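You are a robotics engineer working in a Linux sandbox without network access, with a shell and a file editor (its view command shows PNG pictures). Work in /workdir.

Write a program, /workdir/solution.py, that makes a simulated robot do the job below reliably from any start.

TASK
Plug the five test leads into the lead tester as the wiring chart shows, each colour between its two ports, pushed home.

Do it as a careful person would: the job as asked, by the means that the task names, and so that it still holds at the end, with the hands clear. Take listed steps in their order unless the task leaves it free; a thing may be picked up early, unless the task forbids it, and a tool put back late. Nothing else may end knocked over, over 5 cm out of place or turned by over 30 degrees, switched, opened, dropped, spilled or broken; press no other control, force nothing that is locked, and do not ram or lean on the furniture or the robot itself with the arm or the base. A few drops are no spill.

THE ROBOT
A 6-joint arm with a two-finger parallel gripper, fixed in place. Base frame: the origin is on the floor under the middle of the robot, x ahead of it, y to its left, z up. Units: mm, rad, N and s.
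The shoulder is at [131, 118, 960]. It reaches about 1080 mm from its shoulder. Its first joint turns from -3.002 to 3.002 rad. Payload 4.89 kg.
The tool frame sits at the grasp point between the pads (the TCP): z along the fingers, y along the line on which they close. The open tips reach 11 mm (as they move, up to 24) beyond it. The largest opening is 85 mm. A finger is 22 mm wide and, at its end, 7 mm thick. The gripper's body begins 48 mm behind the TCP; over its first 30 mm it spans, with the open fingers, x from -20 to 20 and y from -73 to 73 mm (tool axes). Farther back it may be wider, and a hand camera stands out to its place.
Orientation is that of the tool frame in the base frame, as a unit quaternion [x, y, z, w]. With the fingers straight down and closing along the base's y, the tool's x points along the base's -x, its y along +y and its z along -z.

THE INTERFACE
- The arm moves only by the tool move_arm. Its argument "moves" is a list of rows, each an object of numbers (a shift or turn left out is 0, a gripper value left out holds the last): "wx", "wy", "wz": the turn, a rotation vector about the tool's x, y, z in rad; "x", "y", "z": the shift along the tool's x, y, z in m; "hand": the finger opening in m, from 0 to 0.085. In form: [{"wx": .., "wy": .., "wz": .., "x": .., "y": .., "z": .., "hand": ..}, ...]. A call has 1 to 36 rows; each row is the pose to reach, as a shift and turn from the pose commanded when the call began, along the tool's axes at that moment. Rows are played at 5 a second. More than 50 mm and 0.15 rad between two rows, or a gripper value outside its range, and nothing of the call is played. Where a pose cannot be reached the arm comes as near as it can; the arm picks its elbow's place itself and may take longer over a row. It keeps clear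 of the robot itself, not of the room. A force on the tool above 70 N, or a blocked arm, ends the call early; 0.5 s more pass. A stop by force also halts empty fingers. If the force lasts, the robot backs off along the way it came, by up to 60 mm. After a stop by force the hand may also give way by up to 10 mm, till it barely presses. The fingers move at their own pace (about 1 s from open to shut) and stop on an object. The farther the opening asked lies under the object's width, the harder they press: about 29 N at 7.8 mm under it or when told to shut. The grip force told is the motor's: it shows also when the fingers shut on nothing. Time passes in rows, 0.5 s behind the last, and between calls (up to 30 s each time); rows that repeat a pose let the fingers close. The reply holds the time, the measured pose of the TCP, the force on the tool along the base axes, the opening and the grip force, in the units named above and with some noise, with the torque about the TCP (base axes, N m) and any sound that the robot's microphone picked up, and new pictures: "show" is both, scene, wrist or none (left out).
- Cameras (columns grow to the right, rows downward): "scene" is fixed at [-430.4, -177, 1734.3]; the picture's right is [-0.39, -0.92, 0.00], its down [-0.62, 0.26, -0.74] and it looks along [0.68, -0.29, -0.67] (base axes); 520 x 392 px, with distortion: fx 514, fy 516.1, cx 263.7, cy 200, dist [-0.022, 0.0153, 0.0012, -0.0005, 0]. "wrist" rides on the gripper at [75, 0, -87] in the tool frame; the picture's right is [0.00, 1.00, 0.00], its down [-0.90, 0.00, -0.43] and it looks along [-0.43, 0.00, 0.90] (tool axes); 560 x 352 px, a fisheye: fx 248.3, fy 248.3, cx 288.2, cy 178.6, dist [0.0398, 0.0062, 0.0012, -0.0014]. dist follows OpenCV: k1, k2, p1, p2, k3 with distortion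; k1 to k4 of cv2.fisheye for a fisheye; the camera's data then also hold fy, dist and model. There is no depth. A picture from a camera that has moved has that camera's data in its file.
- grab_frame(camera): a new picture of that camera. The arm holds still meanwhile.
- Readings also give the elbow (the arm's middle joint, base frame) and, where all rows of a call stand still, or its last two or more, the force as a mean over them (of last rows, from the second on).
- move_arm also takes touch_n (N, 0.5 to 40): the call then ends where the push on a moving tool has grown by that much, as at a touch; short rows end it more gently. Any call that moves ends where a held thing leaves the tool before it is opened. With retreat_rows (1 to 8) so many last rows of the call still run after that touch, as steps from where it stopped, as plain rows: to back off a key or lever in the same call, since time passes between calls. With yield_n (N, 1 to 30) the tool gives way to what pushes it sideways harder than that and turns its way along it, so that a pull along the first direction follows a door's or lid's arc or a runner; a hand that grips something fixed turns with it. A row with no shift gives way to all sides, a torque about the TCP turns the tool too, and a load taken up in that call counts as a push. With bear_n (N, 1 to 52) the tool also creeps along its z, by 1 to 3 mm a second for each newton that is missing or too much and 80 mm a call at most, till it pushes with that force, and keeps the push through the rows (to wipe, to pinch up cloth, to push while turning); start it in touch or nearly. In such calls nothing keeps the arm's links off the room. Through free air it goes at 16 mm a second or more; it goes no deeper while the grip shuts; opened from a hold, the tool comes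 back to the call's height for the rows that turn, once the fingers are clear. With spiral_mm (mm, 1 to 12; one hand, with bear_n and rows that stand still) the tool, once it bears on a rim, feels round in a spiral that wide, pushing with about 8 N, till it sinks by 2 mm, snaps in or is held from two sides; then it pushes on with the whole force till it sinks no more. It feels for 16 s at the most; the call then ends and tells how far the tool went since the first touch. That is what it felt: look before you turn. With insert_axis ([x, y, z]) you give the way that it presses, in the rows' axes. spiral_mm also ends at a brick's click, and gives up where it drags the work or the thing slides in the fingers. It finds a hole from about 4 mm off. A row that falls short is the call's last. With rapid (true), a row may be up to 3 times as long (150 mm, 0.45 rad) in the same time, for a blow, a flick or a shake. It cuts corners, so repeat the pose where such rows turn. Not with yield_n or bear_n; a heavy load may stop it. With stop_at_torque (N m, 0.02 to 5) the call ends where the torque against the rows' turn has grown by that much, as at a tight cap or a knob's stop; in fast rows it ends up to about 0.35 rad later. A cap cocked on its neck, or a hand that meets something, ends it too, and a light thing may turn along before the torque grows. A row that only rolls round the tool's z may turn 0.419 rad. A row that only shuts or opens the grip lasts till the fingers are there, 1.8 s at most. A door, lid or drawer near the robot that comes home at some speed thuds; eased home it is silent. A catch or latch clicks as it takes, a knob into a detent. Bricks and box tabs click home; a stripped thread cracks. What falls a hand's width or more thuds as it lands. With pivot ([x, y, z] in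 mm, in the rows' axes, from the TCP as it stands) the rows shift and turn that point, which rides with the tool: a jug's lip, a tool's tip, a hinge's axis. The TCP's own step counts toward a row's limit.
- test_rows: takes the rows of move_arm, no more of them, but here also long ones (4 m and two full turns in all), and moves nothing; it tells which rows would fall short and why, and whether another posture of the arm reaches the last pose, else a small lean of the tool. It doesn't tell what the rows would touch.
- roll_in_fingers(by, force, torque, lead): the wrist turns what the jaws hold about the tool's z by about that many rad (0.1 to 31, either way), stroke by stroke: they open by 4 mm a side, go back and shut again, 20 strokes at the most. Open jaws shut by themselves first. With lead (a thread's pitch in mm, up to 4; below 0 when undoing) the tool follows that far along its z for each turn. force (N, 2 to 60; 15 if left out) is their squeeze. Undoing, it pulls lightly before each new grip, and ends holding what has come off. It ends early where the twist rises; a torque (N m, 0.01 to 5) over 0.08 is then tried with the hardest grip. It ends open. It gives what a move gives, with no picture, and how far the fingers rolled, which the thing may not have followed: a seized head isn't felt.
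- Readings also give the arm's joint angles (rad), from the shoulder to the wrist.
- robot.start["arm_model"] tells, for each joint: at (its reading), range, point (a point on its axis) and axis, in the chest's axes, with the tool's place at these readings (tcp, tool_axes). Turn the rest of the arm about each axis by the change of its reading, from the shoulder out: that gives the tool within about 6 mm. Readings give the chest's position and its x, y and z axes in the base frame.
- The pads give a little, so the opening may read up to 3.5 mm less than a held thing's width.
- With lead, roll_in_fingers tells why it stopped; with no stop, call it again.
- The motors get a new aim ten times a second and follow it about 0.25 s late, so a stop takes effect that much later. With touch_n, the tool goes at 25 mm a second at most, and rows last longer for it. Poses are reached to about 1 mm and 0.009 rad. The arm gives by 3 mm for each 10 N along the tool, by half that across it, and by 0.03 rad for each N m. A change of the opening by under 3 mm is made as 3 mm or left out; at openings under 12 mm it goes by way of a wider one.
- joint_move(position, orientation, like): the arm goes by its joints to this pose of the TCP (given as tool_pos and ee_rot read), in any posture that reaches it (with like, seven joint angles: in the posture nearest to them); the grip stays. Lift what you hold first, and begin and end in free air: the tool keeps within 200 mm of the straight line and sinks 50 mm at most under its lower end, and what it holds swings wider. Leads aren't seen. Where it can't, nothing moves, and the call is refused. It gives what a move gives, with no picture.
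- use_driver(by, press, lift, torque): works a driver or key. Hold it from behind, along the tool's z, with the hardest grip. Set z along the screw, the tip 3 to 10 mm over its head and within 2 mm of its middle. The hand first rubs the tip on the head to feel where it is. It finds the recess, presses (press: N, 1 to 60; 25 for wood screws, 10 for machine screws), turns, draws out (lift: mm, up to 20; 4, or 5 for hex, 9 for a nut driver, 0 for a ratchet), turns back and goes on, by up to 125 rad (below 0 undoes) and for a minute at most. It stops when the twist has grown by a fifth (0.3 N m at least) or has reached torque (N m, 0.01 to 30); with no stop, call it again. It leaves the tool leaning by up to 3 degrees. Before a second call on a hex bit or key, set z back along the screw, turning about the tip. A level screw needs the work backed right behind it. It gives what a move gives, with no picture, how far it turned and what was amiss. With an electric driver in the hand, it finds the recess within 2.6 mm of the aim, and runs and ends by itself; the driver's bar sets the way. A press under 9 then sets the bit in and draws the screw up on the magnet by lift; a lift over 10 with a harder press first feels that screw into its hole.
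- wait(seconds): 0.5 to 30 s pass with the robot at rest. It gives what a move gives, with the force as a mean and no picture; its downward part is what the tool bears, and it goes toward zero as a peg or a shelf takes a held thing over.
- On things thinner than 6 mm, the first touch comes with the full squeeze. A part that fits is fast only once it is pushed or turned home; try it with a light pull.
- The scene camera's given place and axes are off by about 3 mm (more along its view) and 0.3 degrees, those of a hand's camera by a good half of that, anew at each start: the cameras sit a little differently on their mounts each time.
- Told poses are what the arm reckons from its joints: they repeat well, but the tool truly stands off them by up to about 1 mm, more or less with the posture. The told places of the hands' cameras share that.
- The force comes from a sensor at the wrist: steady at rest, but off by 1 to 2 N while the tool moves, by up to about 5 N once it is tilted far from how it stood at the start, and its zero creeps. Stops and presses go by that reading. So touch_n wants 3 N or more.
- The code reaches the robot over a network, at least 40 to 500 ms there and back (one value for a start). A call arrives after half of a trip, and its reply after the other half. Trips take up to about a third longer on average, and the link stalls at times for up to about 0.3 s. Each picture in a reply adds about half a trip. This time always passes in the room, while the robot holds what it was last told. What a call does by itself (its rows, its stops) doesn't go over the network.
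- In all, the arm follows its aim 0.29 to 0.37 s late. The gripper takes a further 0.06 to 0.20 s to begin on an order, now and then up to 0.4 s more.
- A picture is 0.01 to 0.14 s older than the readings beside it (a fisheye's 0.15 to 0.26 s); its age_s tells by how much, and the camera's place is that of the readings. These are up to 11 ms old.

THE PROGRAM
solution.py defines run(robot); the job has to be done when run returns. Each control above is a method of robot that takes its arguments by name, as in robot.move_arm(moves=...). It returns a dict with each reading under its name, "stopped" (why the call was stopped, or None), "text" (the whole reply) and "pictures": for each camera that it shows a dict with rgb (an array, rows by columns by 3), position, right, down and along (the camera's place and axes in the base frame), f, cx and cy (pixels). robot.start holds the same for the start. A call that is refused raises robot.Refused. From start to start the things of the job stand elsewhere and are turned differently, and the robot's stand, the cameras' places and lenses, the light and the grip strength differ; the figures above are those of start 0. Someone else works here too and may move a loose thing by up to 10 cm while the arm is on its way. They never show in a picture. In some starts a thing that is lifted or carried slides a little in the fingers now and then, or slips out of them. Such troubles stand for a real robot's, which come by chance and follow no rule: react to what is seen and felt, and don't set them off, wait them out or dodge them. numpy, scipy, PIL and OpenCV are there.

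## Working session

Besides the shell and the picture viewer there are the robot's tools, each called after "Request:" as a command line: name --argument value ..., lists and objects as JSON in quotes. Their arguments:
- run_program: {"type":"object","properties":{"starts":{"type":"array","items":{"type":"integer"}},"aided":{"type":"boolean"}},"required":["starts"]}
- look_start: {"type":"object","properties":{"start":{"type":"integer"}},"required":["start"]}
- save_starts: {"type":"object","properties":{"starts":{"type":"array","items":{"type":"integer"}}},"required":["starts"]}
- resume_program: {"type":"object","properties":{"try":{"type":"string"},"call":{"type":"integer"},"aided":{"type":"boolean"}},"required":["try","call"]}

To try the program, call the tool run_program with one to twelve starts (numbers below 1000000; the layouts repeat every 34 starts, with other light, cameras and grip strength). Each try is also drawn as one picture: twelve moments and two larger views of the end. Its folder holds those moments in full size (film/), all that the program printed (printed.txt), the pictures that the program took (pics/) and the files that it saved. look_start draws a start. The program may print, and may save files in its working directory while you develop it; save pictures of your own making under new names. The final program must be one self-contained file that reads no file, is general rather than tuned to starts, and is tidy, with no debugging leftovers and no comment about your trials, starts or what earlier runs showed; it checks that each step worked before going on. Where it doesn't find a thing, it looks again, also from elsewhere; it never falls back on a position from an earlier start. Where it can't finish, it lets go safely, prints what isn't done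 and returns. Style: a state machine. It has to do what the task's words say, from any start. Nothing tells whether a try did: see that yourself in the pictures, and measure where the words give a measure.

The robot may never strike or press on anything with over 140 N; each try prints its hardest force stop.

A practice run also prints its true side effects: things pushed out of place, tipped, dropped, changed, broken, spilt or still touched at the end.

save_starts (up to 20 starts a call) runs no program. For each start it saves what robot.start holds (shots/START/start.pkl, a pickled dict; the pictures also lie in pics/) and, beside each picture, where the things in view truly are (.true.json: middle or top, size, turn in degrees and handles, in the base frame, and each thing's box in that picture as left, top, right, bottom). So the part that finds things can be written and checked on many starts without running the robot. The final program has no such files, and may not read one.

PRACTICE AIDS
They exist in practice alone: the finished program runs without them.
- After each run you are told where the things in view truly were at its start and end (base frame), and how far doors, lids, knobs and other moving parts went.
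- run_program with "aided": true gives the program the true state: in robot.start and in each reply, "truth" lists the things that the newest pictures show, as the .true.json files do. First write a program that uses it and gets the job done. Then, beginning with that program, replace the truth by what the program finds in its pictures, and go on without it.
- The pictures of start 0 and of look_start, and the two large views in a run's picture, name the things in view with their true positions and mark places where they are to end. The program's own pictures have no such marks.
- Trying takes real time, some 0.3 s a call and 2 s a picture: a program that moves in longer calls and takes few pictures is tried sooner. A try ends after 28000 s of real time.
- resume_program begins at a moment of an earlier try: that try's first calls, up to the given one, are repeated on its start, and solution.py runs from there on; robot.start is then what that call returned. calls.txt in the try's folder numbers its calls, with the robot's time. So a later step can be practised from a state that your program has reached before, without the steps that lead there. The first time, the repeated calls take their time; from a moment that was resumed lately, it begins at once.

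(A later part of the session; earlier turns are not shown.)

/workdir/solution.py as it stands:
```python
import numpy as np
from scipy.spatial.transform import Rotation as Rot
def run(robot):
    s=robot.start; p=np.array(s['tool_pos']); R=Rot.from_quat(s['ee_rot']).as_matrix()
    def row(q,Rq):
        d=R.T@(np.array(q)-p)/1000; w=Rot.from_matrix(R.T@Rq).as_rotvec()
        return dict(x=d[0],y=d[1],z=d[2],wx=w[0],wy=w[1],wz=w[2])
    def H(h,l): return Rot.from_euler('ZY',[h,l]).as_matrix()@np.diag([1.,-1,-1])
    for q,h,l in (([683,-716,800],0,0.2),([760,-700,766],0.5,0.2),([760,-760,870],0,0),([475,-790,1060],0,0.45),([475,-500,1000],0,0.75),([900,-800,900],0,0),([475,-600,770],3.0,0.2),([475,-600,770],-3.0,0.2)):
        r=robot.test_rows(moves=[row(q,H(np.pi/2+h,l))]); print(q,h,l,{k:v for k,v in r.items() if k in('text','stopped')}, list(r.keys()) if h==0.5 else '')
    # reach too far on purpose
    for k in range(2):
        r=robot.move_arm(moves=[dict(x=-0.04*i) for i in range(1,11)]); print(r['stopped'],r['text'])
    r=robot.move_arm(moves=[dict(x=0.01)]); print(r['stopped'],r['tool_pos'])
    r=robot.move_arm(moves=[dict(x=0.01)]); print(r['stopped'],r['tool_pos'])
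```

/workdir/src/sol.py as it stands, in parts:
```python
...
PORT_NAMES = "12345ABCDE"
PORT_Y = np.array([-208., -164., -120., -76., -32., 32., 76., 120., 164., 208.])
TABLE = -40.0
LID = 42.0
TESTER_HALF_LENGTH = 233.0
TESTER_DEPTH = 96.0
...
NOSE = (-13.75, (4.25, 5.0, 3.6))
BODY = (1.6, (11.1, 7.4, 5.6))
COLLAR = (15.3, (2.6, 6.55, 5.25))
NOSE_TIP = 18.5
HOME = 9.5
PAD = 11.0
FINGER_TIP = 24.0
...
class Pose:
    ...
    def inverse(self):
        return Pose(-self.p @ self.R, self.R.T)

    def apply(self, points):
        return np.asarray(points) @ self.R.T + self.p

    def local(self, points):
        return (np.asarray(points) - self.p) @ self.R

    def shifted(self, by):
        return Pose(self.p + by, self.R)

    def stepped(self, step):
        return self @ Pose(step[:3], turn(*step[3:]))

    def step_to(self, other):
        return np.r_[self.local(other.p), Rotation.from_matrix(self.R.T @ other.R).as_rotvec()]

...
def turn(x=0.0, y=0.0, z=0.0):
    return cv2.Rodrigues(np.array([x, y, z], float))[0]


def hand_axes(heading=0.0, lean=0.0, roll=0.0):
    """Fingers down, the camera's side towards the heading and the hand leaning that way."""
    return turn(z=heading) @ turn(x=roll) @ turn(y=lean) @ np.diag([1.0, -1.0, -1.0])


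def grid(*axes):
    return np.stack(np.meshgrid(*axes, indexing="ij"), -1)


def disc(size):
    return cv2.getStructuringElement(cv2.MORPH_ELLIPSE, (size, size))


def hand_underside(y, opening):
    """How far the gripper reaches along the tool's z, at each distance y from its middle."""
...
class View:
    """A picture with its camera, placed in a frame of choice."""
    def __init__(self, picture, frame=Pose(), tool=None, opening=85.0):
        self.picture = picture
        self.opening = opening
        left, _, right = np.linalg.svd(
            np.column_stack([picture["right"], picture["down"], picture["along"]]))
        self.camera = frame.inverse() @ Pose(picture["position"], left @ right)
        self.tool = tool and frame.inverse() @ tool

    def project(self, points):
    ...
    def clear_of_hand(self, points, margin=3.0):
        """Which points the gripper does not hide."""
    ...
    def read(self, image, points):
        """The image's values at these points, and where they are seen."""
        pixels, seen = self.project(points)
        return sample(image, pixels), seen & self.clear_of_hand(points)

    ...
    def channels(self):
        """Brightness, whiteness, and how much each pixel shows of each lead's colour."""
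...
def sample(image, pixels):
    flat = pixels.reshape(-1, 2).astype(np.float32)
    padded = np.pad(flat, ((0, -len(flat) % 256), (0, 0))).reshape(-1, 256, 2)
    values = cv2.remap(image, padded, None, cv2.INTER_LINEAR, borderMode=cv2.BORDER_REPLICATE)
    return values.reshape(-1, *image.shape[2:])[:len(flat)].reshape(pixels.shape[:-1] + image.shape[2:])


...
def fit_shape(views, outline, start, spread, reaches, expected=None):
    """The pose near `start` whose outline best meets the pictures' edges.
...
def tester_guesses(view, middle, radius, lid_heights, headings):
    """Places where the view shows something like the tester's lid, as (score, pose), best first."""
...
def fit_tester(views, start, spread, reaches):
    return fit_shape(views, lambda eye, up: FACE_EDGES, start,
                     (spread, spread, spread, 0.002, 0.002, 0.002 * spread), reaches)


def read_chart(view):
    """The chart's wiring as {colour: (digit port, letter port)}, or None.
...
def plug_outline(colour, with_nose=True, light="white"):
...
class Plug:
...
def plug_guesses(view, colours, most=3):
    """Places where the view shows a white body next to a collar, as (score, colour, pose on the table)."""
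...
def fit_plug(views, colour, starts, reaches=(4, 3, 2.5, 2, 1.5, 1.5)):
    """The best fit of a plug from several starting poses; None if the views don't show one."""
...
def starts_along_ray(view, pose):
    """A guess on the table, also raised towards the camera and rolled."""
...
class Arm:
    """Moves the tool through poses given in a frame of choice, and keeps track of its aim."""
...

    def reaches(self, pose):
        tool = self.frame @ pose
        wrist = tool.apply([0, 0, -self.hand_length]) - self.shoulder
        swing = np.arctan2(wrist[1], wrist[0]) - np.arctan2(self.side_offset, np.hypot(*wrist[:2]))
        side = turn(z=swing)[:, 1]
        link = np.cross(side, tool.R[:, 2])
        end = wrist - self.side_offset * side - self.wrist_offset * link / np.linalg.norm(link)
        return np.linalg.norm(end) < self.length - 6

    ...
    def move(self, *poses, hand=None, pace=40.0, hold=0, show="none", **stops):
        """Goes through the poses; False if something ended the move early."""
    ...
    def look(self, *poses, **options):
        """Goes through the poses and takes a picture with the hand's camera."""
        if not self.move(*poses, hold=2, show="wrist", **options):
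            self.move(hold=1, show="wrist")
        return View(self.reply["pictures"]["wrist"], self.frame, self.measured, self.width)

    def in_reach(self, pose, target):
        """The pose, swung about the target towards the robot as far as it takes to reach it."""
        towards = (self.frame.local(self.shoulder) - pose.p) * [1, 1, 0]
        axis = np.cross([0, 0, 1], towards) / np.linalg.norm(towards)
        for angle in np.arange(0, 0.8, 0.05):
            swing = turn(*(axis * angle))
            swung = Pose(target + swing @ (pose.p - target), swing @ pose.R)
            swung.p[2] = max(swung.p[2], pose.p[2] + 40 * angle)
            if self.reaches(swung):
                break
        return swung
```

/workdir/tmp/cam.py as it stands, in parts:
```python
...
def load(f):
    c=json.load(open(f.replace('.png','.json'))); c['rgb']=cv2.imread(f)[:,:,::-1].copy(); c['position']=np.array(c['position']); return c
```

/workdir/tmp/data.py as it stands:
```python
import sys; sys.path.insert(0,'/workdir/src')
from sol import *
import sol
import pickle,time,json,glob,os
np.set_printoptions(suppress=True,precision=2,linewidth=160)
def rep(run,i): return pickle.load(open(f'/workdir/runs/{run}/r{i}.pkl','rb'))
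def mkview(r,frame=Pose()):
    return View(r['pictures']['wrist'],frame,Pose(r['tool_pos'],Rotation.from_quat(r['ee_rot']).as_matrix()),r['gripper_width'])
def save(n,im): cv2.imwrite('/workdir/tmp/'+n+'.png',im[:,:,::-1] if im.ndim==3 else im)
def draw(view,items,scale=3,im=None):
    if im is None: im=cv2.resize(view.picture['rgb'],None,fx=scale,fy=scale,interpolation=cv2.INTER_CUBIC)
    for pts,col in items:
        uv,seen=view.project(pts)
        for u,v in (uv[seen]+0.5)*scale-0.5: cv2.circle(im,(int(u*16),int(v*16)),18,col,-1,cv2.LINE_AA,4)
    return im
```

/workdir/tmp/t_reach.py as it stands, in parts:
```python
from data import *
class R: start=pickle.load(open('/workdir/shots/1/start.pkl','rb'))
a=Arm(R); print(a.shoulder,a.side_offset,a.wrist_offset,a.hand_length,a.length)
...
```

```bash
cd /workdir/src; python3 - <<'E'
s=open('f_arm.py').read()
s=s.replace('''    def reaches(self, pose):
''','''    def slack(self, pose):
        """How much farther the arm could stretch than this pose needs."""
''').replace("return np.linalg.norm(end) < self.length - 6","return self.length - np.linalg.norm(end)").replace("if self.reaches(swung):","if self.slack(swung) > 20:")
open('f_arm.py','w').write(s)
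E
cat >> d_plugs.py <<'E'
def find_plugs(views, wanted, seated):
    """The loose plugs in the views: at most wanted[colour] of each colour, none of them in a seated pose."""
    colours = [colour for colour in COLOURS if wanted[colour]]
    guesses = sorted(((*guess, view) for view in views for guess in plug_guesses(view, colours)),
                     key=lambda guess: -guess[0])
    known, fitted = list(seated), []
    for _, colour, pose, view in guesses:
        spot = view.project(pose.p)[0]
        if any(plug.colour == colour and np.linalg.norm(view.project(plug.pose.p)[0] - spot) < 7 for plug in known):
            continue
        fitted.append(fit_plug(views, colour, starts_along_ray(view, pose)))
        if fitted[-1].quality > 0.55:
            known.append(fitted[-1])
    plugs = []
    for plug in sorted(fitted, key=lambda plug: -plug.quality):
        x, _, z = plug.pose.p
        if (plug.quality > 0.36 and x > 4 and z > TABLE - 10
                and sum(other.colour == plug.colour for other in plugs) < wanted[plug.colour]
                and all(np.linalg.norm(other.pose.p - plug.pose.p) > 10 for other in plugs + list(seated))):
            plugs.append(plug)
    return plugs


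def home_pose(port):
    return Pose((HOME, PORT_Y[port], 0))


def fit_seated(views, colour, port):
    """The plug of this colour as it sits in this port."""
    home, outline = home_pose(port), plug_outline(colour, with_nose=False)
    fit = max((fit_shape(views, outline, home.shifted([out, 0, 0]), (4, 1, 0.5, 0.02, 0.04, 0.03),
                         (3, 2, 1.5, 1.5)) for out in (0, 5)), key=lambda fit: fit.quality)
    return Plug(colour, fit.pose, fit.quality)


def fit_held(view, colour, expected, spread):
    """The plug between the fingers, seen against the tester's dark strip; it may have slid or tipped."""
    bare = View(view.picture, view.frame)
    outline = plug_outline(colour, light="warm")
    starts = [expected.stepped(np.array([shift * min(spread[0], 4), 0, shift * min(spread[2], 4), 0, tip, 0]))
              for shift in (0, -1, 1, -2.2, 2.2) for tip in (0, -0.2, 0.2)]
    fit = max((fit_shape([bare], outline, start, spread, (5, 4, 3, 2, 1.5, 1.2, 1.2), expected) for start in starts),
              key=lambda fit: fit.quality)
    return Plug(colour, fit.pose, fit.quality)


def foreign_cord_on(view, plug):
    """Whether another lead's colour shows on the plug's white part."""
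    pixels, _ = view.project(plug.pose.apply(grid(np.arange(-17, 11.), np.arange(-4, 4.1), [5])))
    return any((sample(view.channels[colour], pixels) > 0.3).mean() > 0.06
               for colour in COLOURS if colour not in (plug.colour, "black"))


E
python3 - <<'E'
s=open('/workdir/src/a_head.py').read()
s=s.replace("        self.opening = opening\n","        self.frame = frame\n        self.opening = opening\n")
open('/workdir/src/a_head.py','w').write(s)
E
cat > e_plan.py <<'E'
# ---------------------------------------------------------------- planning a grasp

def cord_bits(view):
    """One bit for each lead whose cord may show in a pixel."""
    dark = view.channels["black"]
    thin = cv2.morphologyEx(np.minimum(1 - dark, 1.0), cv2.MORPH_BLACKHAT, disc(15))
    masks = [(thin > 0.2) & (dark > 0.24) if colour == "black" else view.channels[colour] > 0.2 for colour in COLOURS]
    return sum(np.uint8(mask) << bit for bit, mask in enumerate(masks))


def find_cords(views, low, high, step):
    """{colour: points} along the cords over this part of the table, where all views agree on them."""
    heights = np.arange(TABLE - 4, TABLE + 70, step)
    cells = grid(np.arange(max(low[0], 6), high[0], step), np.arange(low[1], high[1], step), heights)
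    points = cells.reshape(-1, 3)
    bits, votes = np.full(len(points), 31, np.uint8), np.zeros(len(points), int)
    for view in views:
        alive = np.flatnonzero(bits)
        pixels, seen = view.project(points[alive])
        seen[seen] = view.clear_of_hand(points[alive[seen]])
        column, row = np.rint(pixels[seen]).astype(int).T
        bits[alive[seen]] &= cord_bits(view)[row, column]
        votes[alive[seen]] += 1
    bits = (bits * (votes >= 2)).reshape(cells.shape[:3])
    cords = {}
    for bit, colour in enumerate(COLOURS):
        inside = (bits >> bit) & 1
        where = inside.any(2)
        height = inside[where] @ heights / inside[where].sum(1)
        cords[colour] = np.column_stack([cells[where][:, 0, :2], np.maximum(height, TABLE + 2)])
    return cords


def plug_points(pose):
    return pose.apply(np.vstack([grid(np.linspace(middle - half[0], middle + half[0], count),
                                      np.linspace(-half[1], half[1], 4), (-half[2], half[2])).reshape(-1, 3)
                                 for (middle, half), count in ((NOSE, 3), (BODY, 6), (COLLAR, 2))]))


def tester_points():
    length = np.arange(-TESTER_HALF_LENGTH, TESTER_HALF_LENGTH + 1, 4)
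    return np.vstack([grid([0], length, np.linspace(TABLE, LID, 9)).reshape(-1, 3),
                      grid(np.linspace(-TESTER_DEPTH, -6, 7), length, [LID]).reshape(-1, 3)])


def overlap(points, opening, grow):
    """How deep points, in the tool's frame, lie in the way of a gripper grown by a margin."""
    x, y, z = points.T
    out = np.abs(y) - opening / 2
    across = hand_underside(np.where(out < -grow, 0, opening / 2 + np.maximum(out - grow, 0)), opening)
    along = np.interp(np.abs(x) - grow, (11, 11.5, 15, 15.5, 21, 21.5, 48, 49),
                      (30, -10, -10, -45, -45, -78, -78, -999))
    camera = np.where((x > 40) & (x < 105) & (np.abs(y) < 35), -60, -999)
    return np.maximum(np.minimum(across, along), camera) - z


@dataclass
class Grasp:
    tool: Pose
    opening: float
    entry: np.ndarray
    direct: bool
    on_cord: bool
    cost: float


class GraspPlanner:
    """Weighs ways to take one plug among the tester, the other plugs and the cords."""

    def __init__(self, arm, plug, loose, seated, cords):
        self.arm, self.plug = arm, plug
        self.on_side = abs(plug.roll) > 0.7
        self.tilt = plug.roll - self.on_side * np.copysign(np.pi / 2, plug.roll)
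        others = [other for other in loose if other is not plug]
        self.solid = self.near(np.vstack([tester_points()] + [plug_points(other.pose) for other in seated]), 150)
        self.loose = self.near(np.vstack([np.zeros((0, 3))] + [plug_points(other.pose) for other in others]), 90)
        self.own = plug_points(plug.pose)

        black = self.near(cords["black"], 90)
        if len(black):
            gap, _ = cKDTree(np.vstack([self.own, self.loose, self.solid])).query(black)
            black = black[(gap > 8) | (black[:, 2] > TABLE + 10)]
        cords = {**{colour: self.near(points, 90) for colour, points in cords.items()}, "black": black}
        x, y, z = plug.pose.local(cords[plug.colour]).T
        attached = (x > 5) & (abs(y) < 9 + 0.2 * (x - 5)) & (abs(z) < 12)
        self.own_cord = cords[plug.colour][attached & (x > 21)]
        cords[plug.colour] = cords[plug.colour][~attached]
        self.cords = np.vstack(list(cords.values()))

    def near(self, points, radius):
        return points[np.hypot(*(points - self.plug.pose.p)[:, :2].T) < radius]

    def options(self, direct):
        """Every combination of choices, cheapest first; each choice comes with what it costs."""
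        choices = {
            "behind": {7.5: 0, 5.5: 0.5, 10.5: 0.4, 13: 1.3},
            "lean": {0.22: 0, 0.35: 0.15, 0.5: 0.8},
            "yaw": {0: 0, -0.16: 0.6, 0.16: 0.6},
            "roll": {0: 0},
            "opening": {27: 0, 23: 0.2, 20: 0.5, 36: 0.7},
            "aside": {0: 0, -3: 0.3, 3: 0.3},
            "clearance": {2.0: 0, 4.0: 0.7},
            "slide": {0: 0, 16: 1.8, -16: 1.8, 28: 2.2, -28: 2.2},
        }
        if not direct:
            choices.update({
                "behind": {4: 0, -4: 0.3, 13: 0.3, -12: 0.8, 34: 1.5, 46: 1.8},
                "lean": {0.22: 0, 0.5: 0.2, -0.1: 0.3},
                "yaw": {0: 0, -0.4: 0.7, 0.4: 0.7},
                "roll": {0: 0, -0.25: 0.8, 0.25: 0.8},
                "opening": {27: 0, 21: 0.3, 13: 0.5, 38: 0.5},
                "aside": {0: 0},
                "slide": {0: 0, 20: 1.8, -20: 1.8},
            })
        return sorted((sum(cost for _, cost in combination), [value for value, _ in combination])
                      for combination in itertools.product(*(choice.items() for choice in choices.values())))

    def tool_pose(self, behind, lean, yaw, roll, opening, aside, clearance):
        pose = self.plug.pose
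        point = pose.apply([behind, 0, 0])
        beside = self.own_cord[np.abs(pose.local(self.own_cord)[:, 0] - behind) < 6]
        if behind > 25:
            point = beside.mean(0) if len(beside) else point
            clearance -= 1.5
        rise = np.arcsin(pose.R[2, 0])
        lean = np.clip(lean - rise, -0.25, 0.52)
        axes = hand_axes(pose.heading + yaw, lean, roll + np.clip(self.tilt / 2, -0.12, 0.12))
        corner = np.abs(axes[2, :2]) @ [PAD, opening / 2 + 7.5]
        beyond = min((point[2] - TABLE - clearance - corner) / -axes[2, 2], 7.0)
        return Pose(point + axes @ [0, aside, beyond - FINGER_TIP], axes), beyond

    def crowding(self, tool, opening):
        """What it costs to come straight down to this pose: (hitting plugs or tester, meeting cords)."""
        solid, loose, own, own_cord, cords = (tool.local(points) for points in
                                              (self.solid, self.loose, self.own, self.own_cord, self.cords))

        def between(points):
            return (np.abs(points) < [PAD + 1, opening / 2, np.inf]).all(1) & (points[:, 2] < FINGER_TIP + 1.5)

        def hits(points, grow, depth=0.5):
            return overlap(points, opening, grow) > depth

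        def share(flags):
            return min(flags.sum() / 6, 1)

        if hits(solid, 3, -2).any() or between(solid).any():
            return np.inf, 0
        plugs = np.vstack([loose, own])
        hard = 8 * hits(plugs, 0.5).any() + hits(plugs, 2).any() + 0.4 * hits(plugs, 3.5).any() + 8 * between(loose).any()
        every = np.vstack([cords, own_cord])
        finger = np.abs(every[:, 1]) < opening / 2 + 12
        soft = (2.5 * share(hits(every, 0, -2) & finger) + 0.6 * share(hits(every, 2.5, -3) & finger)
                + 0.7 * share(hits(every, 0, 8)) + 6 * share(between(cords)))
        return hard, soft

    def plan(self, port, failed=(), limit=np.inf, most=None):
        """The cheapest grasp under the limit: one that can go straight to the port, or with no port any."""
        direct, best = port is not None, None
        for cost, (behind, lean, yaw, roll, opening, aside, clearance, slide) in self.options(direct)[:most]:
            if cost >= limit:
                break
            tool, beyond = self.tool_pose(behind, lean, yaw, roll, opening, aside, clearance)
            entry = turn(z=self.plug.pose.heading) @ [slide, 0, 0]
            slack = min(self.arm.slack(tool), self.arm.slack(tool.shifted(entry - 50 * tool.R[:, 2])))
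            if direct:
                held = held_pose(tool, self.plug.pose)
                if not can_go_home(held, 1.5):
                    continue
                slack = min(slack, self.arm.slack((home_pose(port) @ held.inverse()).shifted([-10, 0, 0])))
            cost += np.interp(slack, (5, 6, 30), (99, 2, 0)) + np.interp(beyond, (-3, -2.5, 1), (99, 3, 0))
            cost += sum(4 * np.exp(-np.linalg.norm(tool.step_to(old.tool) / [6, 6, 6, 0.3, 0.3, 0.3])
                                   - np.linalg.norm(entry - old.entry) / 15) for old in failed)
            if cost >= limit:
                continue
            hard, soft = self.crowding(tool, opening)
            if slide and cost + hard < limit:
                first_hard, first_soft = self.crowding(tool.shifted(entry), opening)
                hard, soft = max(hard, first_hard), first_soft + 0.2 * soft
            cost += hard + soft * (1 if direct else 0.7)
            if cost < limit:
                limit, best = cost, Grasp(tool, opening, entry, direct, behind > 25, cost)
        return best


def held_pose(tool, plug):
    """The plug's pose in the tool's frame once the pads have centred and squared it."""
    inside = tool.inverse() @ plug
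    lean = np.arctan2(-inside.R[2, 0], inside.R[0, 0])
    return Pose(inside.p * [1, 0, 1], hand_axes(0, lean).T)


def can_go_home(held, margin):
    """Whether the gripper stays off the tester with a plug, held like this, pushed home."""
    tool = Pose((HOME, 0, 0)) @ held.inverse()
    corners = tool.apply([(-PAD, 0, FINGER_TIP), (-15, 0, -10), (-15, 0, -40)])
    return corners[:, 0].min() > margin and 0.1 < np.arcsin(-tool.R[2, 0]) < 0.62


def free_spot(plug, loose, seated, cords):
    """A place on the table, near the plug but not where it is, with room to take it again."""
    spots = grid(np.arange(65, 215, 8.), np.arange(-215, 236, 8.), [0])[..., :2].reshape(-1, 2)
    things = [points for colour, points in cords.items() if colour != plug.colour]
    things += [plug_points(other.pose) for other in loose + seated if other is not plug]
    tree = cKDTree(np.vstack(things + [[(0, 0, 0)]])[:, :2])
    room = np.min([tree.query(spots + [ahead, 0])[0] for ahead in (-10, 5, 20)], axis=0)
    way = np.linalg.norm(spots - plug.pose.p[:2], axis=1)
    merit = np.minimum(room, 34) - 0.08 * way - 0.5 * np.maximum(35 - way, 0)
    for mate in seated:
        if mate.colour == plug.colour:
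            merit -= np.maximum(np.linalg.norm(spots - mate.pose.p[:2], axis=1) - 290, 0)
    return np.r_[spots[merit.argmax()], TABLE + 6]


E
cat > g_job.py <<'E'
# ---------------------------------------------------------------- the job

class Job:
    """A state machine: each state is a method that returns the next one, or None at the end."""

    ROUNDS = 45
    PUSHES = 4

    def __init__(self, robot):
        self.robot = robot
        self.arm = Arm(robot)
        self.wiring = None
        self.filled = {}
        self.rounds = 0
        self.failed_grasps = {colour: [] for colour in COLOURS}
        self.setbacks = Counter()
        self.rolls = Counter()
        self.loose, self.cords = [], {}
        self.plug = self.port = self.grasp = self.held = None
        self.unsure = False
        self.pushes = 0
        self.face = Pose()
        self.checked = False

    def run(self):
        state = self.find_tester
        while state:
            state = state()

    # ---- finding things

    def find_tester(self):
        picture = self.robot.start["pictures"]["scene"]
        tried = []
        for _ in range(4):
            guesses = tester_guesses(View(picture), (300, 0), 1150, (720, 770, 820, 870, 920),
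                                     np.radians(np.arange(0, 360, 3)))
            guess = next(pose for _, pose in guesses
                         if all(np.linalg.norm(pose.step_to(old) / [80, 80, 200, 1, 1, 0.3]) > 1 for old in tried))
            tried.append(guess)
            if self.confirm_tester(guess):
                return self.read_wiring
            self.arm.frame = Pose()
            self.arm.move(Pose(self.robot.start["tool_pos"], Rotation.from_quat(self.robot.start["ee_rot"]).as_matrix()))
            picture = self.robot.grab_frame(camera="scene")["pictures"]["scene"]
        print("Not done: the tester was not found.")
        return None

    def confirm_tester(self, guess):
        """Looks at the guessed place from afar, then from near; makes the tester's frame the arm's."""
        arm = self.arm
        arm.frame = guess
        far = Pose((230, 0, 240), hand_axes(lean=0.7))
        if arm.slack(far) < 10:
            return False
        view = arm.look(far.shifted([0, 0, max(arm.pose.p[2] - 260, 0)]), far, hand=85)
        score, rough = tester_guesses(view, (0, 0), 360, LID + np.arange(-70, 71, 10), np.radians(np.arange(-10, 11, 2)))[0]
        fit = fit_tester([view], rough, 10, (5, 5, 4, 3, 2, 1.5, 1.5))
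        if score < 0.45 or fit.quality < 0.45:
            return False
        arm.frame = arm.frame @ fit.pose
        fit = fit_tester([arm.look(Pose((60, 0, 110), hand_axes(lean=0.25)))], Pose(), 5, (5, 4, 3, 2, 1.5, 1.5))
        if fit.quality < 0.45:
            return False
        arm.frame = arm.frame @ Pose(fit.pose.p, turn(z=fit.pose.heading))
        return True

    def read_wiring(self):
        for x, y, z, lean in ((-40, 0, 270, 0.55), (-20, 50, 260, 0.7), (-20, -50, 260, 0.7),
                              (60, 0, 280, 0.75), (-70, 0, 280, 0.4), (150, 0, 240, 0.85)):
            pose = self.arm.in_reach(Pose((x, y, z), hand_axes(lean=lean)), np.array([-215, 0, 93]))
            self.wiring = read_chart(self.arm.look(Pose((max(x, 40), y, z), pose.R), pose))
            if self.wiring:
                print("Wiring:", ", ".join(f"{colour} {PORT_NAMES[a]}-{PORT_NAMES[b]}"
                                           for colour, (a, b) in self.wiring.items()))
                return self.survey
        print("Not done: the wiring chart could not be read.")
        return None

    def look_from(self, places, target_ahead=True):
        """Views from these (x, y, z, lean), beginning at the end that is nearer."""
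        if abs(self.arm.pose.p[1] - places[0][1]) > abs(self.arm.pose.p[1] - places[-1][1]):
            places = places[::-1]
        views = []
        for x, y, z, lean in places:
            target = np.array([x - lean * (z - TABLE), y, TABLE])
            views.append(self.arm.look(self.arm.in_reach(Pose((x, y, z), hand_axes(lean=lean)), target), hand=85))
        return views

    @property
    def seated(self):
        return [Plug(colour, home_pose(port), 1.0) for port, colour in self.filled.items()]

    def open_ports(self, colour):
        return [port for port in self.wiring[colour] if port not in self.filled]

    def survey(self):
        """Checks the filled ports, finds the loose plugs and picks the next one."""
        self.rounds += 1
        if self.rounds > self.ROUNDS:
            return self.finish
        shift = 25 * (self.rounds % 3 - 1)
        views = self.look_from([(85, shift - 135, 150, -0.05), (175, shift, 160, 0.1), (85, shift + 150, 150, -0.05)])
        for port, colour in list(self.filled.items()):
            if not is_home(fit_seated(views, colour, port), 2.5):
                self.check_port(port)
        if len(self.filled) == len(PORT_Y):
            return self.check_all
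        wanted = {colour: len(self.open_ports(colour)) for colour in COLOURS}
        self.loose = find_plugs(views, wanted, self.seated)
        for places in ([(250, -140, 150, -0.1), (300, 0, 160, 0), (250, 140, 150, -0.1)],
                       [(70, -300, 130, 0), (170, -260, 130, 0.1)], [(70, 290, 130, 0), (170, 250, 130, 0.1)]):
            if not self.loose:
                views = self.look_from(places)
                self.loose = find_plugs(views, wanted, self.seated)
        if not self.loose:
            self.rounds += 5
            return self.survey
        self.cords = find_cords(views, (0, -320), (300, 320), 3.0)
        self.plug = min(self.loose, key=self.effort)
        self.port = self.port_for(self.plug)
        return self.inspect

    def port_for(self, plug):
        """Of a lead's two plugs, the one on the digits' side goes to the digit."""
        ports = self.open_ports(plug.colour)
        mates = [other.pose.p[1] for other in self.loose if other.colour == plug.colour and other is not plug]
        return ports[0] if plug.pose.p[1] < (mates[0] if mates else 0) else ports[-1]

    def effort(self, plug):
        """Lower for a plug that is free to take, soon to be covered, and whose port covers no other."""
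        port = self.port_for(plug)
        planner = GraspPlanner(self.arm, plug, self.loose, self.seated, self.cords)
        grasp = planner.plan(port, limit=6, most=150)
        covered = sum(np.interp(other.pose.p[0], (50, 110), (2.5, 0)) * (abs(other.pose.p[1] - PORT_Y[port]) < 32)
                      for other in self.loose if other is not plug)
        first_end = len(self.open_ports(plug.colour)) == 2
        return ((grasp.cost if grasp else 6) + covered + 0.008 * plug.pose.p[0]
                + first_end * 0.008 * abs(plug.pose.p[1] - PORT_Y[port])
                + 1.5 * self.setbacks[plug.colour] + 8 * max(0.6 - plug.quality, 0))

    def inspect(self):
        """Looks closely at the chosen plug and plans how to take it."""
        x, y, z = self.plug.pose.p
        low = max(z + 85, 55)
        views = self.look_from([(max(x + 15, 55), y - 55, low, 0.2), (x - 55, y, LID + 45, 0),
                                (max(x + 15, 55), y + 55, low, 0.2)])
        colour = self.plug.colour
        plug = fit_plug(views, colour, [self.plug.pose] + starts_along_ray(views[1], self.plug.pose)[4:]
                        + [Pose((x, y, TABLE + 6), turn(z=self.plug.pose.heading))])
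        if plug.quality < 0.42:
            return self.set_back(f"the {colour} plug is not where it was seen")
        self.loose = [plug] + [self.looked_at_again(views, other) for other in self.loose if other is not self.plug]
        self.plug = plug
        planner = GraspPlanner(self.arm, plug, self.loose, self.seated,
                               find_cords(views, plug.pose.p - 75, plug.pose.p + 75, 2.0))
        failed = self.failed_grasps[colour]
        fit_to_plug = not planner.on_side and abs(plug.pose.heading) < 2.2
        self.grasp = planner.plan(self.port, failed, limit=6.5) if fit_to_plug else None
        if not self.grasp or self.grasp.cost > 4:
            self.grasp = planner.plan(None, failed, limit=self.grasp.cost - 3 if self.grasp else 25) or self.grasp
        return self.take if self.grasp else self.set_back(f"no way to take the {colour} plug")

    def looked_at_again(self, views, plug):
        if np.linalg.norm(plug.pose.p - self.plug.pose.p) > 80:
            return plug
        again = fit_plug(views, plug.colour, [plug.pose])
        return again if again.quality > 0.45 else plug

    def set_back(self, why):
        print("Trying again:", why)
        self.setbacks[self.plug.colour] += 1
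        return self.survey

    # ---- moving a plug

    def take(self):
        arm, grasp = self.arm, self.grasp
        first = grasp.tool.shifted(grasp.entry)
        above = first.shifted(-50 * first.R[:, 2])
        high = arm.in_reach(above.shifted([0, 0, max(LID + 40 - above.p[2], 0)]), first.p)
        arm.move(high, above, hand=grasp.opening, hold=2)
        if not arm.move(first, touch_n=6, pace=8) and np.linalg.norm(arm.pose.p - first.p) < 3.5:
            raised = [0, 0, arm.pose.p[2] + 0.7 - first.p[2]]
            first, grasp.tool = first.shifted(raised), grasp.tool.shifted(raised)
            arm.move(first)
        if np.linalg.norm(arm.pose.p - first.p) < 3.5 and grasp.entry.any():
            arm.move(grasp.tool, touch_n=8, pace=5)
        if np.linalg.norm(arm.pose.p - grasp.tool.p) > 3.5:
            return self.give_up_grasp("the fingers met something on their way down")
        arm.move(hand=0, hold=1)
        if arm.width < 1.5 or (arm.width < 8 and not grasp.on_cord and grasp.direct):
            return self.give_up_grasp("the fingers shut on no plug")
        self.held = held_pose(arm.pose, self.plug.pose)
        self.unsure = abs(self.plug.roll) > 0.2 or grasp.entry.any()
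        self.pushes = 0
        if not self.lift():
            return self.drop
        return self.carry if grasp.direct and 14 < arm.width < 16 else self.park

    def give_up_grasp(self, why):
        self.failed_grasps[self.plug.colour].append(self.grasp)
        self.let_go(self.grasp.opening)
        return self.set_back(why)

    def lift(self):
        """Raises the plug off the table, first drawing it out from under the row of ports."""
        tool = self.arm.pose
        x, y, z = self.plug.pose.p
        under_port = z > TABLE + 25 or any(abs(y - PORT_Y[port]) < 28 for port in self.filled)
        out = tool.shifted([max(55 - x, 0) * under_port, 0, 3 * (z < TABLE + 25)])
        return self.arm.move(out, out.shifted(-28 * tool.R[:, 2]), touch_n=14, pace=10)

    def tool_for(self, plug_pose):
        return plug_pose @ self.held.inverse()

    def carry(self):
        """Takes the plug over the other leads to a place before its port."""
        arm = self.arm
        here = (arm.pose @ self.held).p
        y = PORT_Y[self.port]
        height = np.interp(abs(y - here[1]), (60, 250), (35, 70))
        axes = turn(z=(arm.pose @ self.held).heading)
        way = [Pose((max(here[0], 60), here[1], height), axes), Pose((70, y, height))]
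        if not arm.move(*(arm.in_reach(self.tool_for(pose), pose.p) for pose in way), touch_n=8, pace=20):
            return self.lost_or_caught
        return self.align

    def lost_or_caught(self):
        return self.drop if self.arm.width < 8 else self.park

    def align(self):
        """Measures the held plug and the port in one picture, with the plug just beside the port."""
        arm, colour = self.arm, self.plug.colour
        side = 1 if self.port in (0, 5) or (self.port not in (4, 9) and self.port + 1 not in self.filled) else -1
        y = PORT_Y[self.port] + 11 * side
        spread = np.array([4, 2, 0.6, 0.02, 0.1, 0.02])
        if self.unsure:
            arm.move(self.tool_for(Pose((NOSE_TIP + 14, y + 3 * side, 4))), pace=20, hold=1)
            if arm.move(self.tool_for(Pose((NOSE_TIP - 14, y + 3 * side, 4))), touch_n=4, pace=1.5):
                return self.lost_or_caught
            gap = self.face.local((arm.pose @ self.held).apply([-NOSE_TIP, 0, 0]))[0]
            self.held = self.held.stepped(np.array([-gap, 0, 0, 0, 0, 0]))
            spread = np.array([0.3, 2, 8, 0.02, 0.3, 0.02])
        eye = self.held.local([75, 0, -87]) - [-NOSE_TIP, 0, 3.6]
        view = arm.look(self.tool_for(Pose((NOSE_TIP + 20, y, 20 * eye[2] / eye[0] - 1))), pace=20)
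        if not 14 < arm.width < 16:
            return self.lost_or_caught
        face = fit_tester([view], Pose(), 2, (4, 3, 2, 1.5, 1.5))
        self.face = face.pose if face.support > 15 else Pose()
        expected = arm.pose @ self.held
        plug = fit_held(view, colour, expected, spread)
        moved = expected.step_to(plug.pose)
        self.held = arm.pose.inverse() @ plug.pose
        if not self.unsure and (plug.quality < 0.35 or abs(moved[0]) > 3 or abs(moved[4]) > 0.12):
            self.unsure = True
            return self.align
        if plug.quality < 0.25 or foreign_cord_on(view, plug) or not can_go_home(self.held, 0):
            return self.park
        return self.push

    def depth(self):
        """How far the held plug's nose is in the port."""
        return -self.face.local((self.arm.pose @ self.held).apply([-NOSE_TIP, 0, 0]))[0]

    def at_port(self, depth, y=0.0, z=0.0, tip=0.0):
        """The tool's pose with the nose this deep in the port, shifted and tipped about the nose's end."""
        end = Pose((-depth, PORT_Y[self.port] + y, z), turn(y=tip))
        return self.tool_for(self.face @ end @ Pose((NOSE_TIP, 0, 0)))

    def push(self):
        arm = self.arm
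        self.pushes += 1
        miss = (0, 0, 1.2, -1.2)[self.pushes - 1]
        arm.move(self.at_port(-12, z=miss), self.at_port(-4, z=miss), pace=10, hold=2)
        arm.move(self.at_port(19, z=miss), touch_n=20, pace=1.5)
        snapped = "snap" in arm.heard
        if not snapped and arm.width > 8 and self.depth() > 1:
            snapped = self.work_in()
        if arm.width < 8:
            return self.drop
        if snapped:
            return self.release
        arm.move(self.at_port(-15), pace=5, hold=1)
        self.unsure = True
        return self.align if self.pushes < self.PUSHES else self.park

    def work_in(self):
        """Rocks a plug that has stuck part way, under a steady push; True once it snaps home."""
        for tip, y, z in ((0, 0, 0), (0.07, 0, 0), (-0.07, 0, 0), (0, 0, 1.5), (0, 0, -1.5), (0, 1.5, 0), (0, -1.5, 0)):
            self.arm.move(self.at_port(min(self.depth(), 8) + 9, y, z, tip), pace=2, hold=1)
            if "snap" in self.arm.heard:
                self.arm.move(self.at_port(15), pace=2, hold=1)
                return True
        return False

    def release(self):
        arm = self.arm
        arm.move(self.at_port(self.depth()), pace=3, hold=1)
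        self.let_go(25)
        self.filled[self.port] = self.plug.colour
        self.failed_grasps[self.plug.colour].clear()
        self.setbacks[self.plug.colour] = 0
        print(f"The {self.plug.colour} plug is in port {PORT_NAMES[self.port]}.")
        return self.survey

    def let_go(self, opening):
        """Opens the fingers and draws them straight back, then up above the tester."""
        arm = self.arm
        arm.move(hand=opening, hold=1)
        back = arm.pose.shifted(-50 * arm.pose.R[:, 2])
        high = back.shifted([0, 0, max(LID + 45 - back.p[2], 0)])
        arm.move(back, pace=15)
        arm.move(arm.in_reach(high, arm.pose.apply([0, 0, 70])))

    def park(self):
        """Lays the plug down where there is room, nose to the tester and on its wide side."""
        arm, colour = self.arm, self.plug.colour
        spot = free_spot(self.plug, self.loose, self.seated, self.cords)
        roll = 0.0
        if 10.5 < arm.width < 13.5:
            roll = (-1) ** self.rolls[colour] * self.roll_direction() * 1.0
            self.rolls[colour] += 1
        tool = self.tool_for(Pose(spot, turn(x=roll)))
        outline = [(x, side * y, z) for x in (-PAD, PAD) for side in (-1, 1)
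                   for y, z in ((22, FINGER_TIP), (47, -17), (72, -60))]
        tool.p[2] += max(TABLE + 4 - tool.apply(outline)[:, 2].min(), 1)
        level = self.tool_for(Pose(spot + [0, 0, 45]))
        up = arm.pose.shifted([max(50 - arm.pose.p[0], 0), 0, max(level.p[2] - arm.pose.p[2], 0)])
        if arm.move(up, level, tool.shifted([0, 0, 22]), touch_n=12, pace=20):
            arm.move(tool, touch_n=5, pace=6)
        self.let_go(27)
        self.failed_grasps[colour].append(self.grasp)
        return self.set_back(f"the {colour} plug was laid down to be taken afresh")

    def roll_direction(self):
        return 1 if self.plug.pose.p[1] < 0 else -1

    def drop(self):
        self.let_go(27)
        return self.set_back(f"the {self.plug.colour} plug got away")

    # ---- checking

    def check_port(self, port):
        """Looks closely at a filled port, and counts it empty unless its plug is seen home."""
        y = PORT_Y[port]
        views = self.look_from([(25, y - 50, 90, 0.1), (-25, y, 95, 0), (25, y + 50, 90, 0.1)])
        if not is_home(fit_seated(views, self.filled[port], port), 1.5):
            print(f"The plug in port {PORT_NAMES[port]} is not home.")
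            del self.filled[port]

    def check_all(self):
        views = self.look_from([(10, y, 95, 0.1) for y in (-170, -60, 60, 170)])
        for port, colour in list(self.filled.items()):
            if not is_home(fit_seated(views, colour, port), 1.2):
                self.check_port(port)
        return self.finish if len(self.filled) == len(PORT_Y) else self.survey

    def finish(self):
        self.arm.move(Pose((130, 0, 200), hand_axes(lean=0.2)))
        missing = [f"{colour} to {PORT_NAMES[port]}" for colour in COLOURS for port in self.open_ports(colour)]
        print("Not done: " + ", ".join(missing) if missing else "All five leads are plugged in.")
        return None


def is_home(plug, tolerance):
    return plug.quality > 0.33 and plug.pose.p[0] < HOME + tolerance


def run(robot):
    Job(robot).run()
E
cat > dev.py <<'E'


# ======== development harness (not part of the final file)
import pickle as _pk, time as _time, sys as _sys
np.set_printoptions(suppress=True, precision=2, linewidth=200)
_LOG = []
def _log(*a):
    _LOG.append(' '.join(str(x) for x in a))
    with open('log.txt', 'a') as f: f.write(_LOG[-1] + '\n')
_print = print
def print(*a):
    _log('>>', *a)
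    if not str(a[0]).startswith(('The ', 'Wiring')) or 'not home' in str(a[0]): _print(*a)
def _d(p):
    return f'{p.p.round(1)} h{np.degrees(p.heading):.0f} p{np.degrees(np.arcsin(p.R[2,0])):.1f} r{np.degrees(np.arctan2(p.R[2,1],p.R[2,2])):.0f}'
class _Spy:
    def __init__(s, r): s.r = r; s.start = r.start; s.n = 0; s.k = 0; s.job = None; s.Refused = r.Refused; s.truth = []
    def __getattr__(s, name):
        def call(**kw):
            r = getattr(s.r, name)(**kw); s.n += 1
            F = s.job.arm.frame; pic = ''
            if r.get('pictures'):
                s.k += 1; pic = f'PIC {s.k}'; s.truth = r.get('truth', [])
                q = {k: v for k, v in r.items() if k != 'pictures'}; q['frame'] = (F.p, F.R)
                q['pictures'] = {c: {k: v for k, v in p.items() if k != 'rgb'} for c, p in r['pictures'].items()}
                with open('pics.pkl', 'ab') as f: _pk.dump((s.k, q), f)
            if 'tool_pos' in r:
                extra = [l[:60] for l in r['text'].split('\n') if l.startswith(('heard', 'out of'))]
                _log(f'   #{s.n} t{r["t"]}', F.local(r['tool_pos']).round(1), 'F', (np.array(r.get('mean force', r['force'])) @ F.R).round(1), 'w', r['gripper_width'], r['gripper_force'], pic, *extra, (r['stopped'] or '')[:70])
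            return r
        return call
def _wrap(name, fmt):
    f = globals()[name]
    def g(*a, **k):
        r = f(*a, **k); _log('     ', name, fmt(r, *a)); return r
    globals()[name] = g
_wrap('fit_held', lambda r, v, c, e, s: f'q{r.quality:.2f} moved {e.step_to(r.pose)*[1,1,1,57,57,57]}')
_wrap('fit_tester', lambda r, *a: f'q{r.quality:.2f} n{r.support:.0f} {Pose().step_to(r.pose)*[1,1,1,57,57,57]}')
_wrap('fit_seated', lambda r, v, c, p: f'{PORT_NAMES[p]} q{r.quality:.2f} {r.pose.p-home_pose(p).p}')
def run(robot):
    spy = _Spy(robot); job = Job(spy); spy.job = job
    state = job.find_tester; count = Counter(); t0 = _time.process_time()
    while state:
        name = state.__name__; t = _time.process_time(); count[name] += 1
        _log(f'== {name} (call {spy.n})')
        state = state()
        if name == 'survey':
            for p in job.loose: _log('      loose', p.colour, f'q{p.quality:.2f}', _d(p.pose), '<<' + PORT_NAMES[job.port] if p is job.plug else '')
        if name == 'inspect' and job.grasp:
            g = job.grasp
            _log('      plug', job.plug.colour, f'q{job.plug.quality:.2f}', _d(job.plug.pose), f'| cost {g.cost:.1f} direct {g.direct} cord {g.on_cord} open {g.opening} entry {g.entry.round()} tool', job.plug.pose.local(g.tool.p).round(1), _d(Pose(g.tool.p, g.tool.R @ np.diag([1., -1, -1]))))
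        if name in ('align', 'push', 'take') and job.held is not None:
            m = job.arm.pose @ job.held
            tr = [(job.arm.frame.local(x['centre']), x['tilt'] - 90) for x in spy.truth if x['name'].endswith('plug')]
            tr = min(tr, key=lambda x: np.linalg.norm(x[0] - m.p)) if tr and name == 'align' else None
            _log('      held', _d(job.held @ Pose(R=np.diag([1., -1, -1]))), f'depth {job.depth():.1f}', f'truth-est {tr[0]-m.p} pitch {-tr[1]} est {np.degrees(np.arcsin(m.R[2,0])):.1f}' if tr else '')
        if _time.process_time() - t > 4: _log(f'      cpu {_time.process_time()-t:.1f}')
    _print('STATES', dict(count), f'pics {spy.k} cpu {_time.process_time()-t0:.0f}')
E
cat > build.sh <<'E'
cd /workdir/src; cat [a-z]_*.py > sol.py; python3 -m py_compile sol.py
if [ "$1" = dev ]; then cat sol.py dev.py > /workdir/solution.py; fi
if [ "$1" = final ]; then cp sol.py /workdir/solution.py; fi
E
sh build.sh dev; cd ../tmp; cat > t_plan.py <<'E'
from data import *
T={k:Pose(*v) for k,v in pickle.load(open('T.pkl','rb')).items()}
class R: start=pickle.load(open('/workdir/shots/1/start.pkl','rb'))
arm=Arm(R); ims=[]
for run in list(T)[:4]:
    F=T[run]; arm.frame=F; vs=[mkview(rep(run,i),F) for i in (2,3,4,1)]
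    t=time.time(); L=find_plugs(vs,{c:2 for c in COLOURS},[]); t1=time.time(); C=find_cords(vs,(0,-320),(300,320),3.0); t2=time.time()
    im=np.full((600,1280,3),140,np.uint8)
    px=lambda P:np.int32(np.c_[(320-P[:,1])*2,600-P[:,0]*2-20])
    for c,col in zip(COLOURS,[(255,255,0),(0,0,255),(255,0,0),(0,255,0),(0,0,0)]):
        for q in px(C[c]): cv2.circle(im,q,3,col,-1)
    out=[]
    for p in L:
        for q in px(plug_points(p.pose)): cv2.circle(im,q,2,(255,255,255),-1)
        pl=GraspPlanner(arm,p,L,[],C); g=pl.plan(5,limit=6.5) or pl.plan(None,limit=25)
        out.append(f'{p.colour[:3]} q{p.quality:.2f} {g.cost:.1f}{"" if g.direct else "P"}')
        for s in (-1,1): cv2.polylines(im,[px(g.tool.apply([(x,s*y,24) for x,y in ((-11,g.opening/2),(11,g.opening/2),(11,g.opening/2+7.5),(-11,g.opening/2+7.5))]))],True,(255,0,255))
    print(run,out,round(t1-t,1),round(t2-t1,1),round(time.time()-t2,1)); ims.append(im[150:])
save('a',np.vstack(ims))
E
python3 t_plan.py
```

```text
008_start3 ['blu q0.79 1.6', 'yel q0.77 0.0', 'blu q0.76 2.7', 'gre q0.76 0.5', 'gre q0.74 0.6', 'bla q0.73 3.0', 'yel q0.72 0.0', 'red q0.71 1.9', 'bla q0.70 3.0', 'red q0.69 1.3'] 2.4 0.2 1.5
008_start8 ['blu q0.82 1.9', 'bla q0.79 1.1', 'blu q0.78 1.0', 'gre q0.77 3.7', 'yel q0.75 1.3', 'yel q0.75 2.0', 'red q0.75 1.2', 'red q0.74 0.3', 'gre q0.71 1.7', 'bla q0.66 3.9P'] 2.5 0.1 4.3
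008_start17 ['gre q0.87 0.1', 'red q0.85 0.6', 'blu q0.83 0.0', 'red q0.82 0.0', 'bla q0.80 2.8', 'yel q0.79 2.4', 'blu q0.79 1.3', 'gre q0.79 0.0', 'yel q0.78 1.0', 'bla q0.77 3.4'] 2.3 0.1 1.2
008_start21 ['blu q0.85 0.0', 'blu q0.81 0.0', 'yel q0.81 0.0', 'yel q0.76 0.0', 'gre q0.75 0.0', 'gre q0.74 0.2', 'bla q0.73 3.9', 'bla q0.70 5.4', 'red q0.69 2.5P', 'red q0.61 2.4P'] 2.4 0.1 7.3
```

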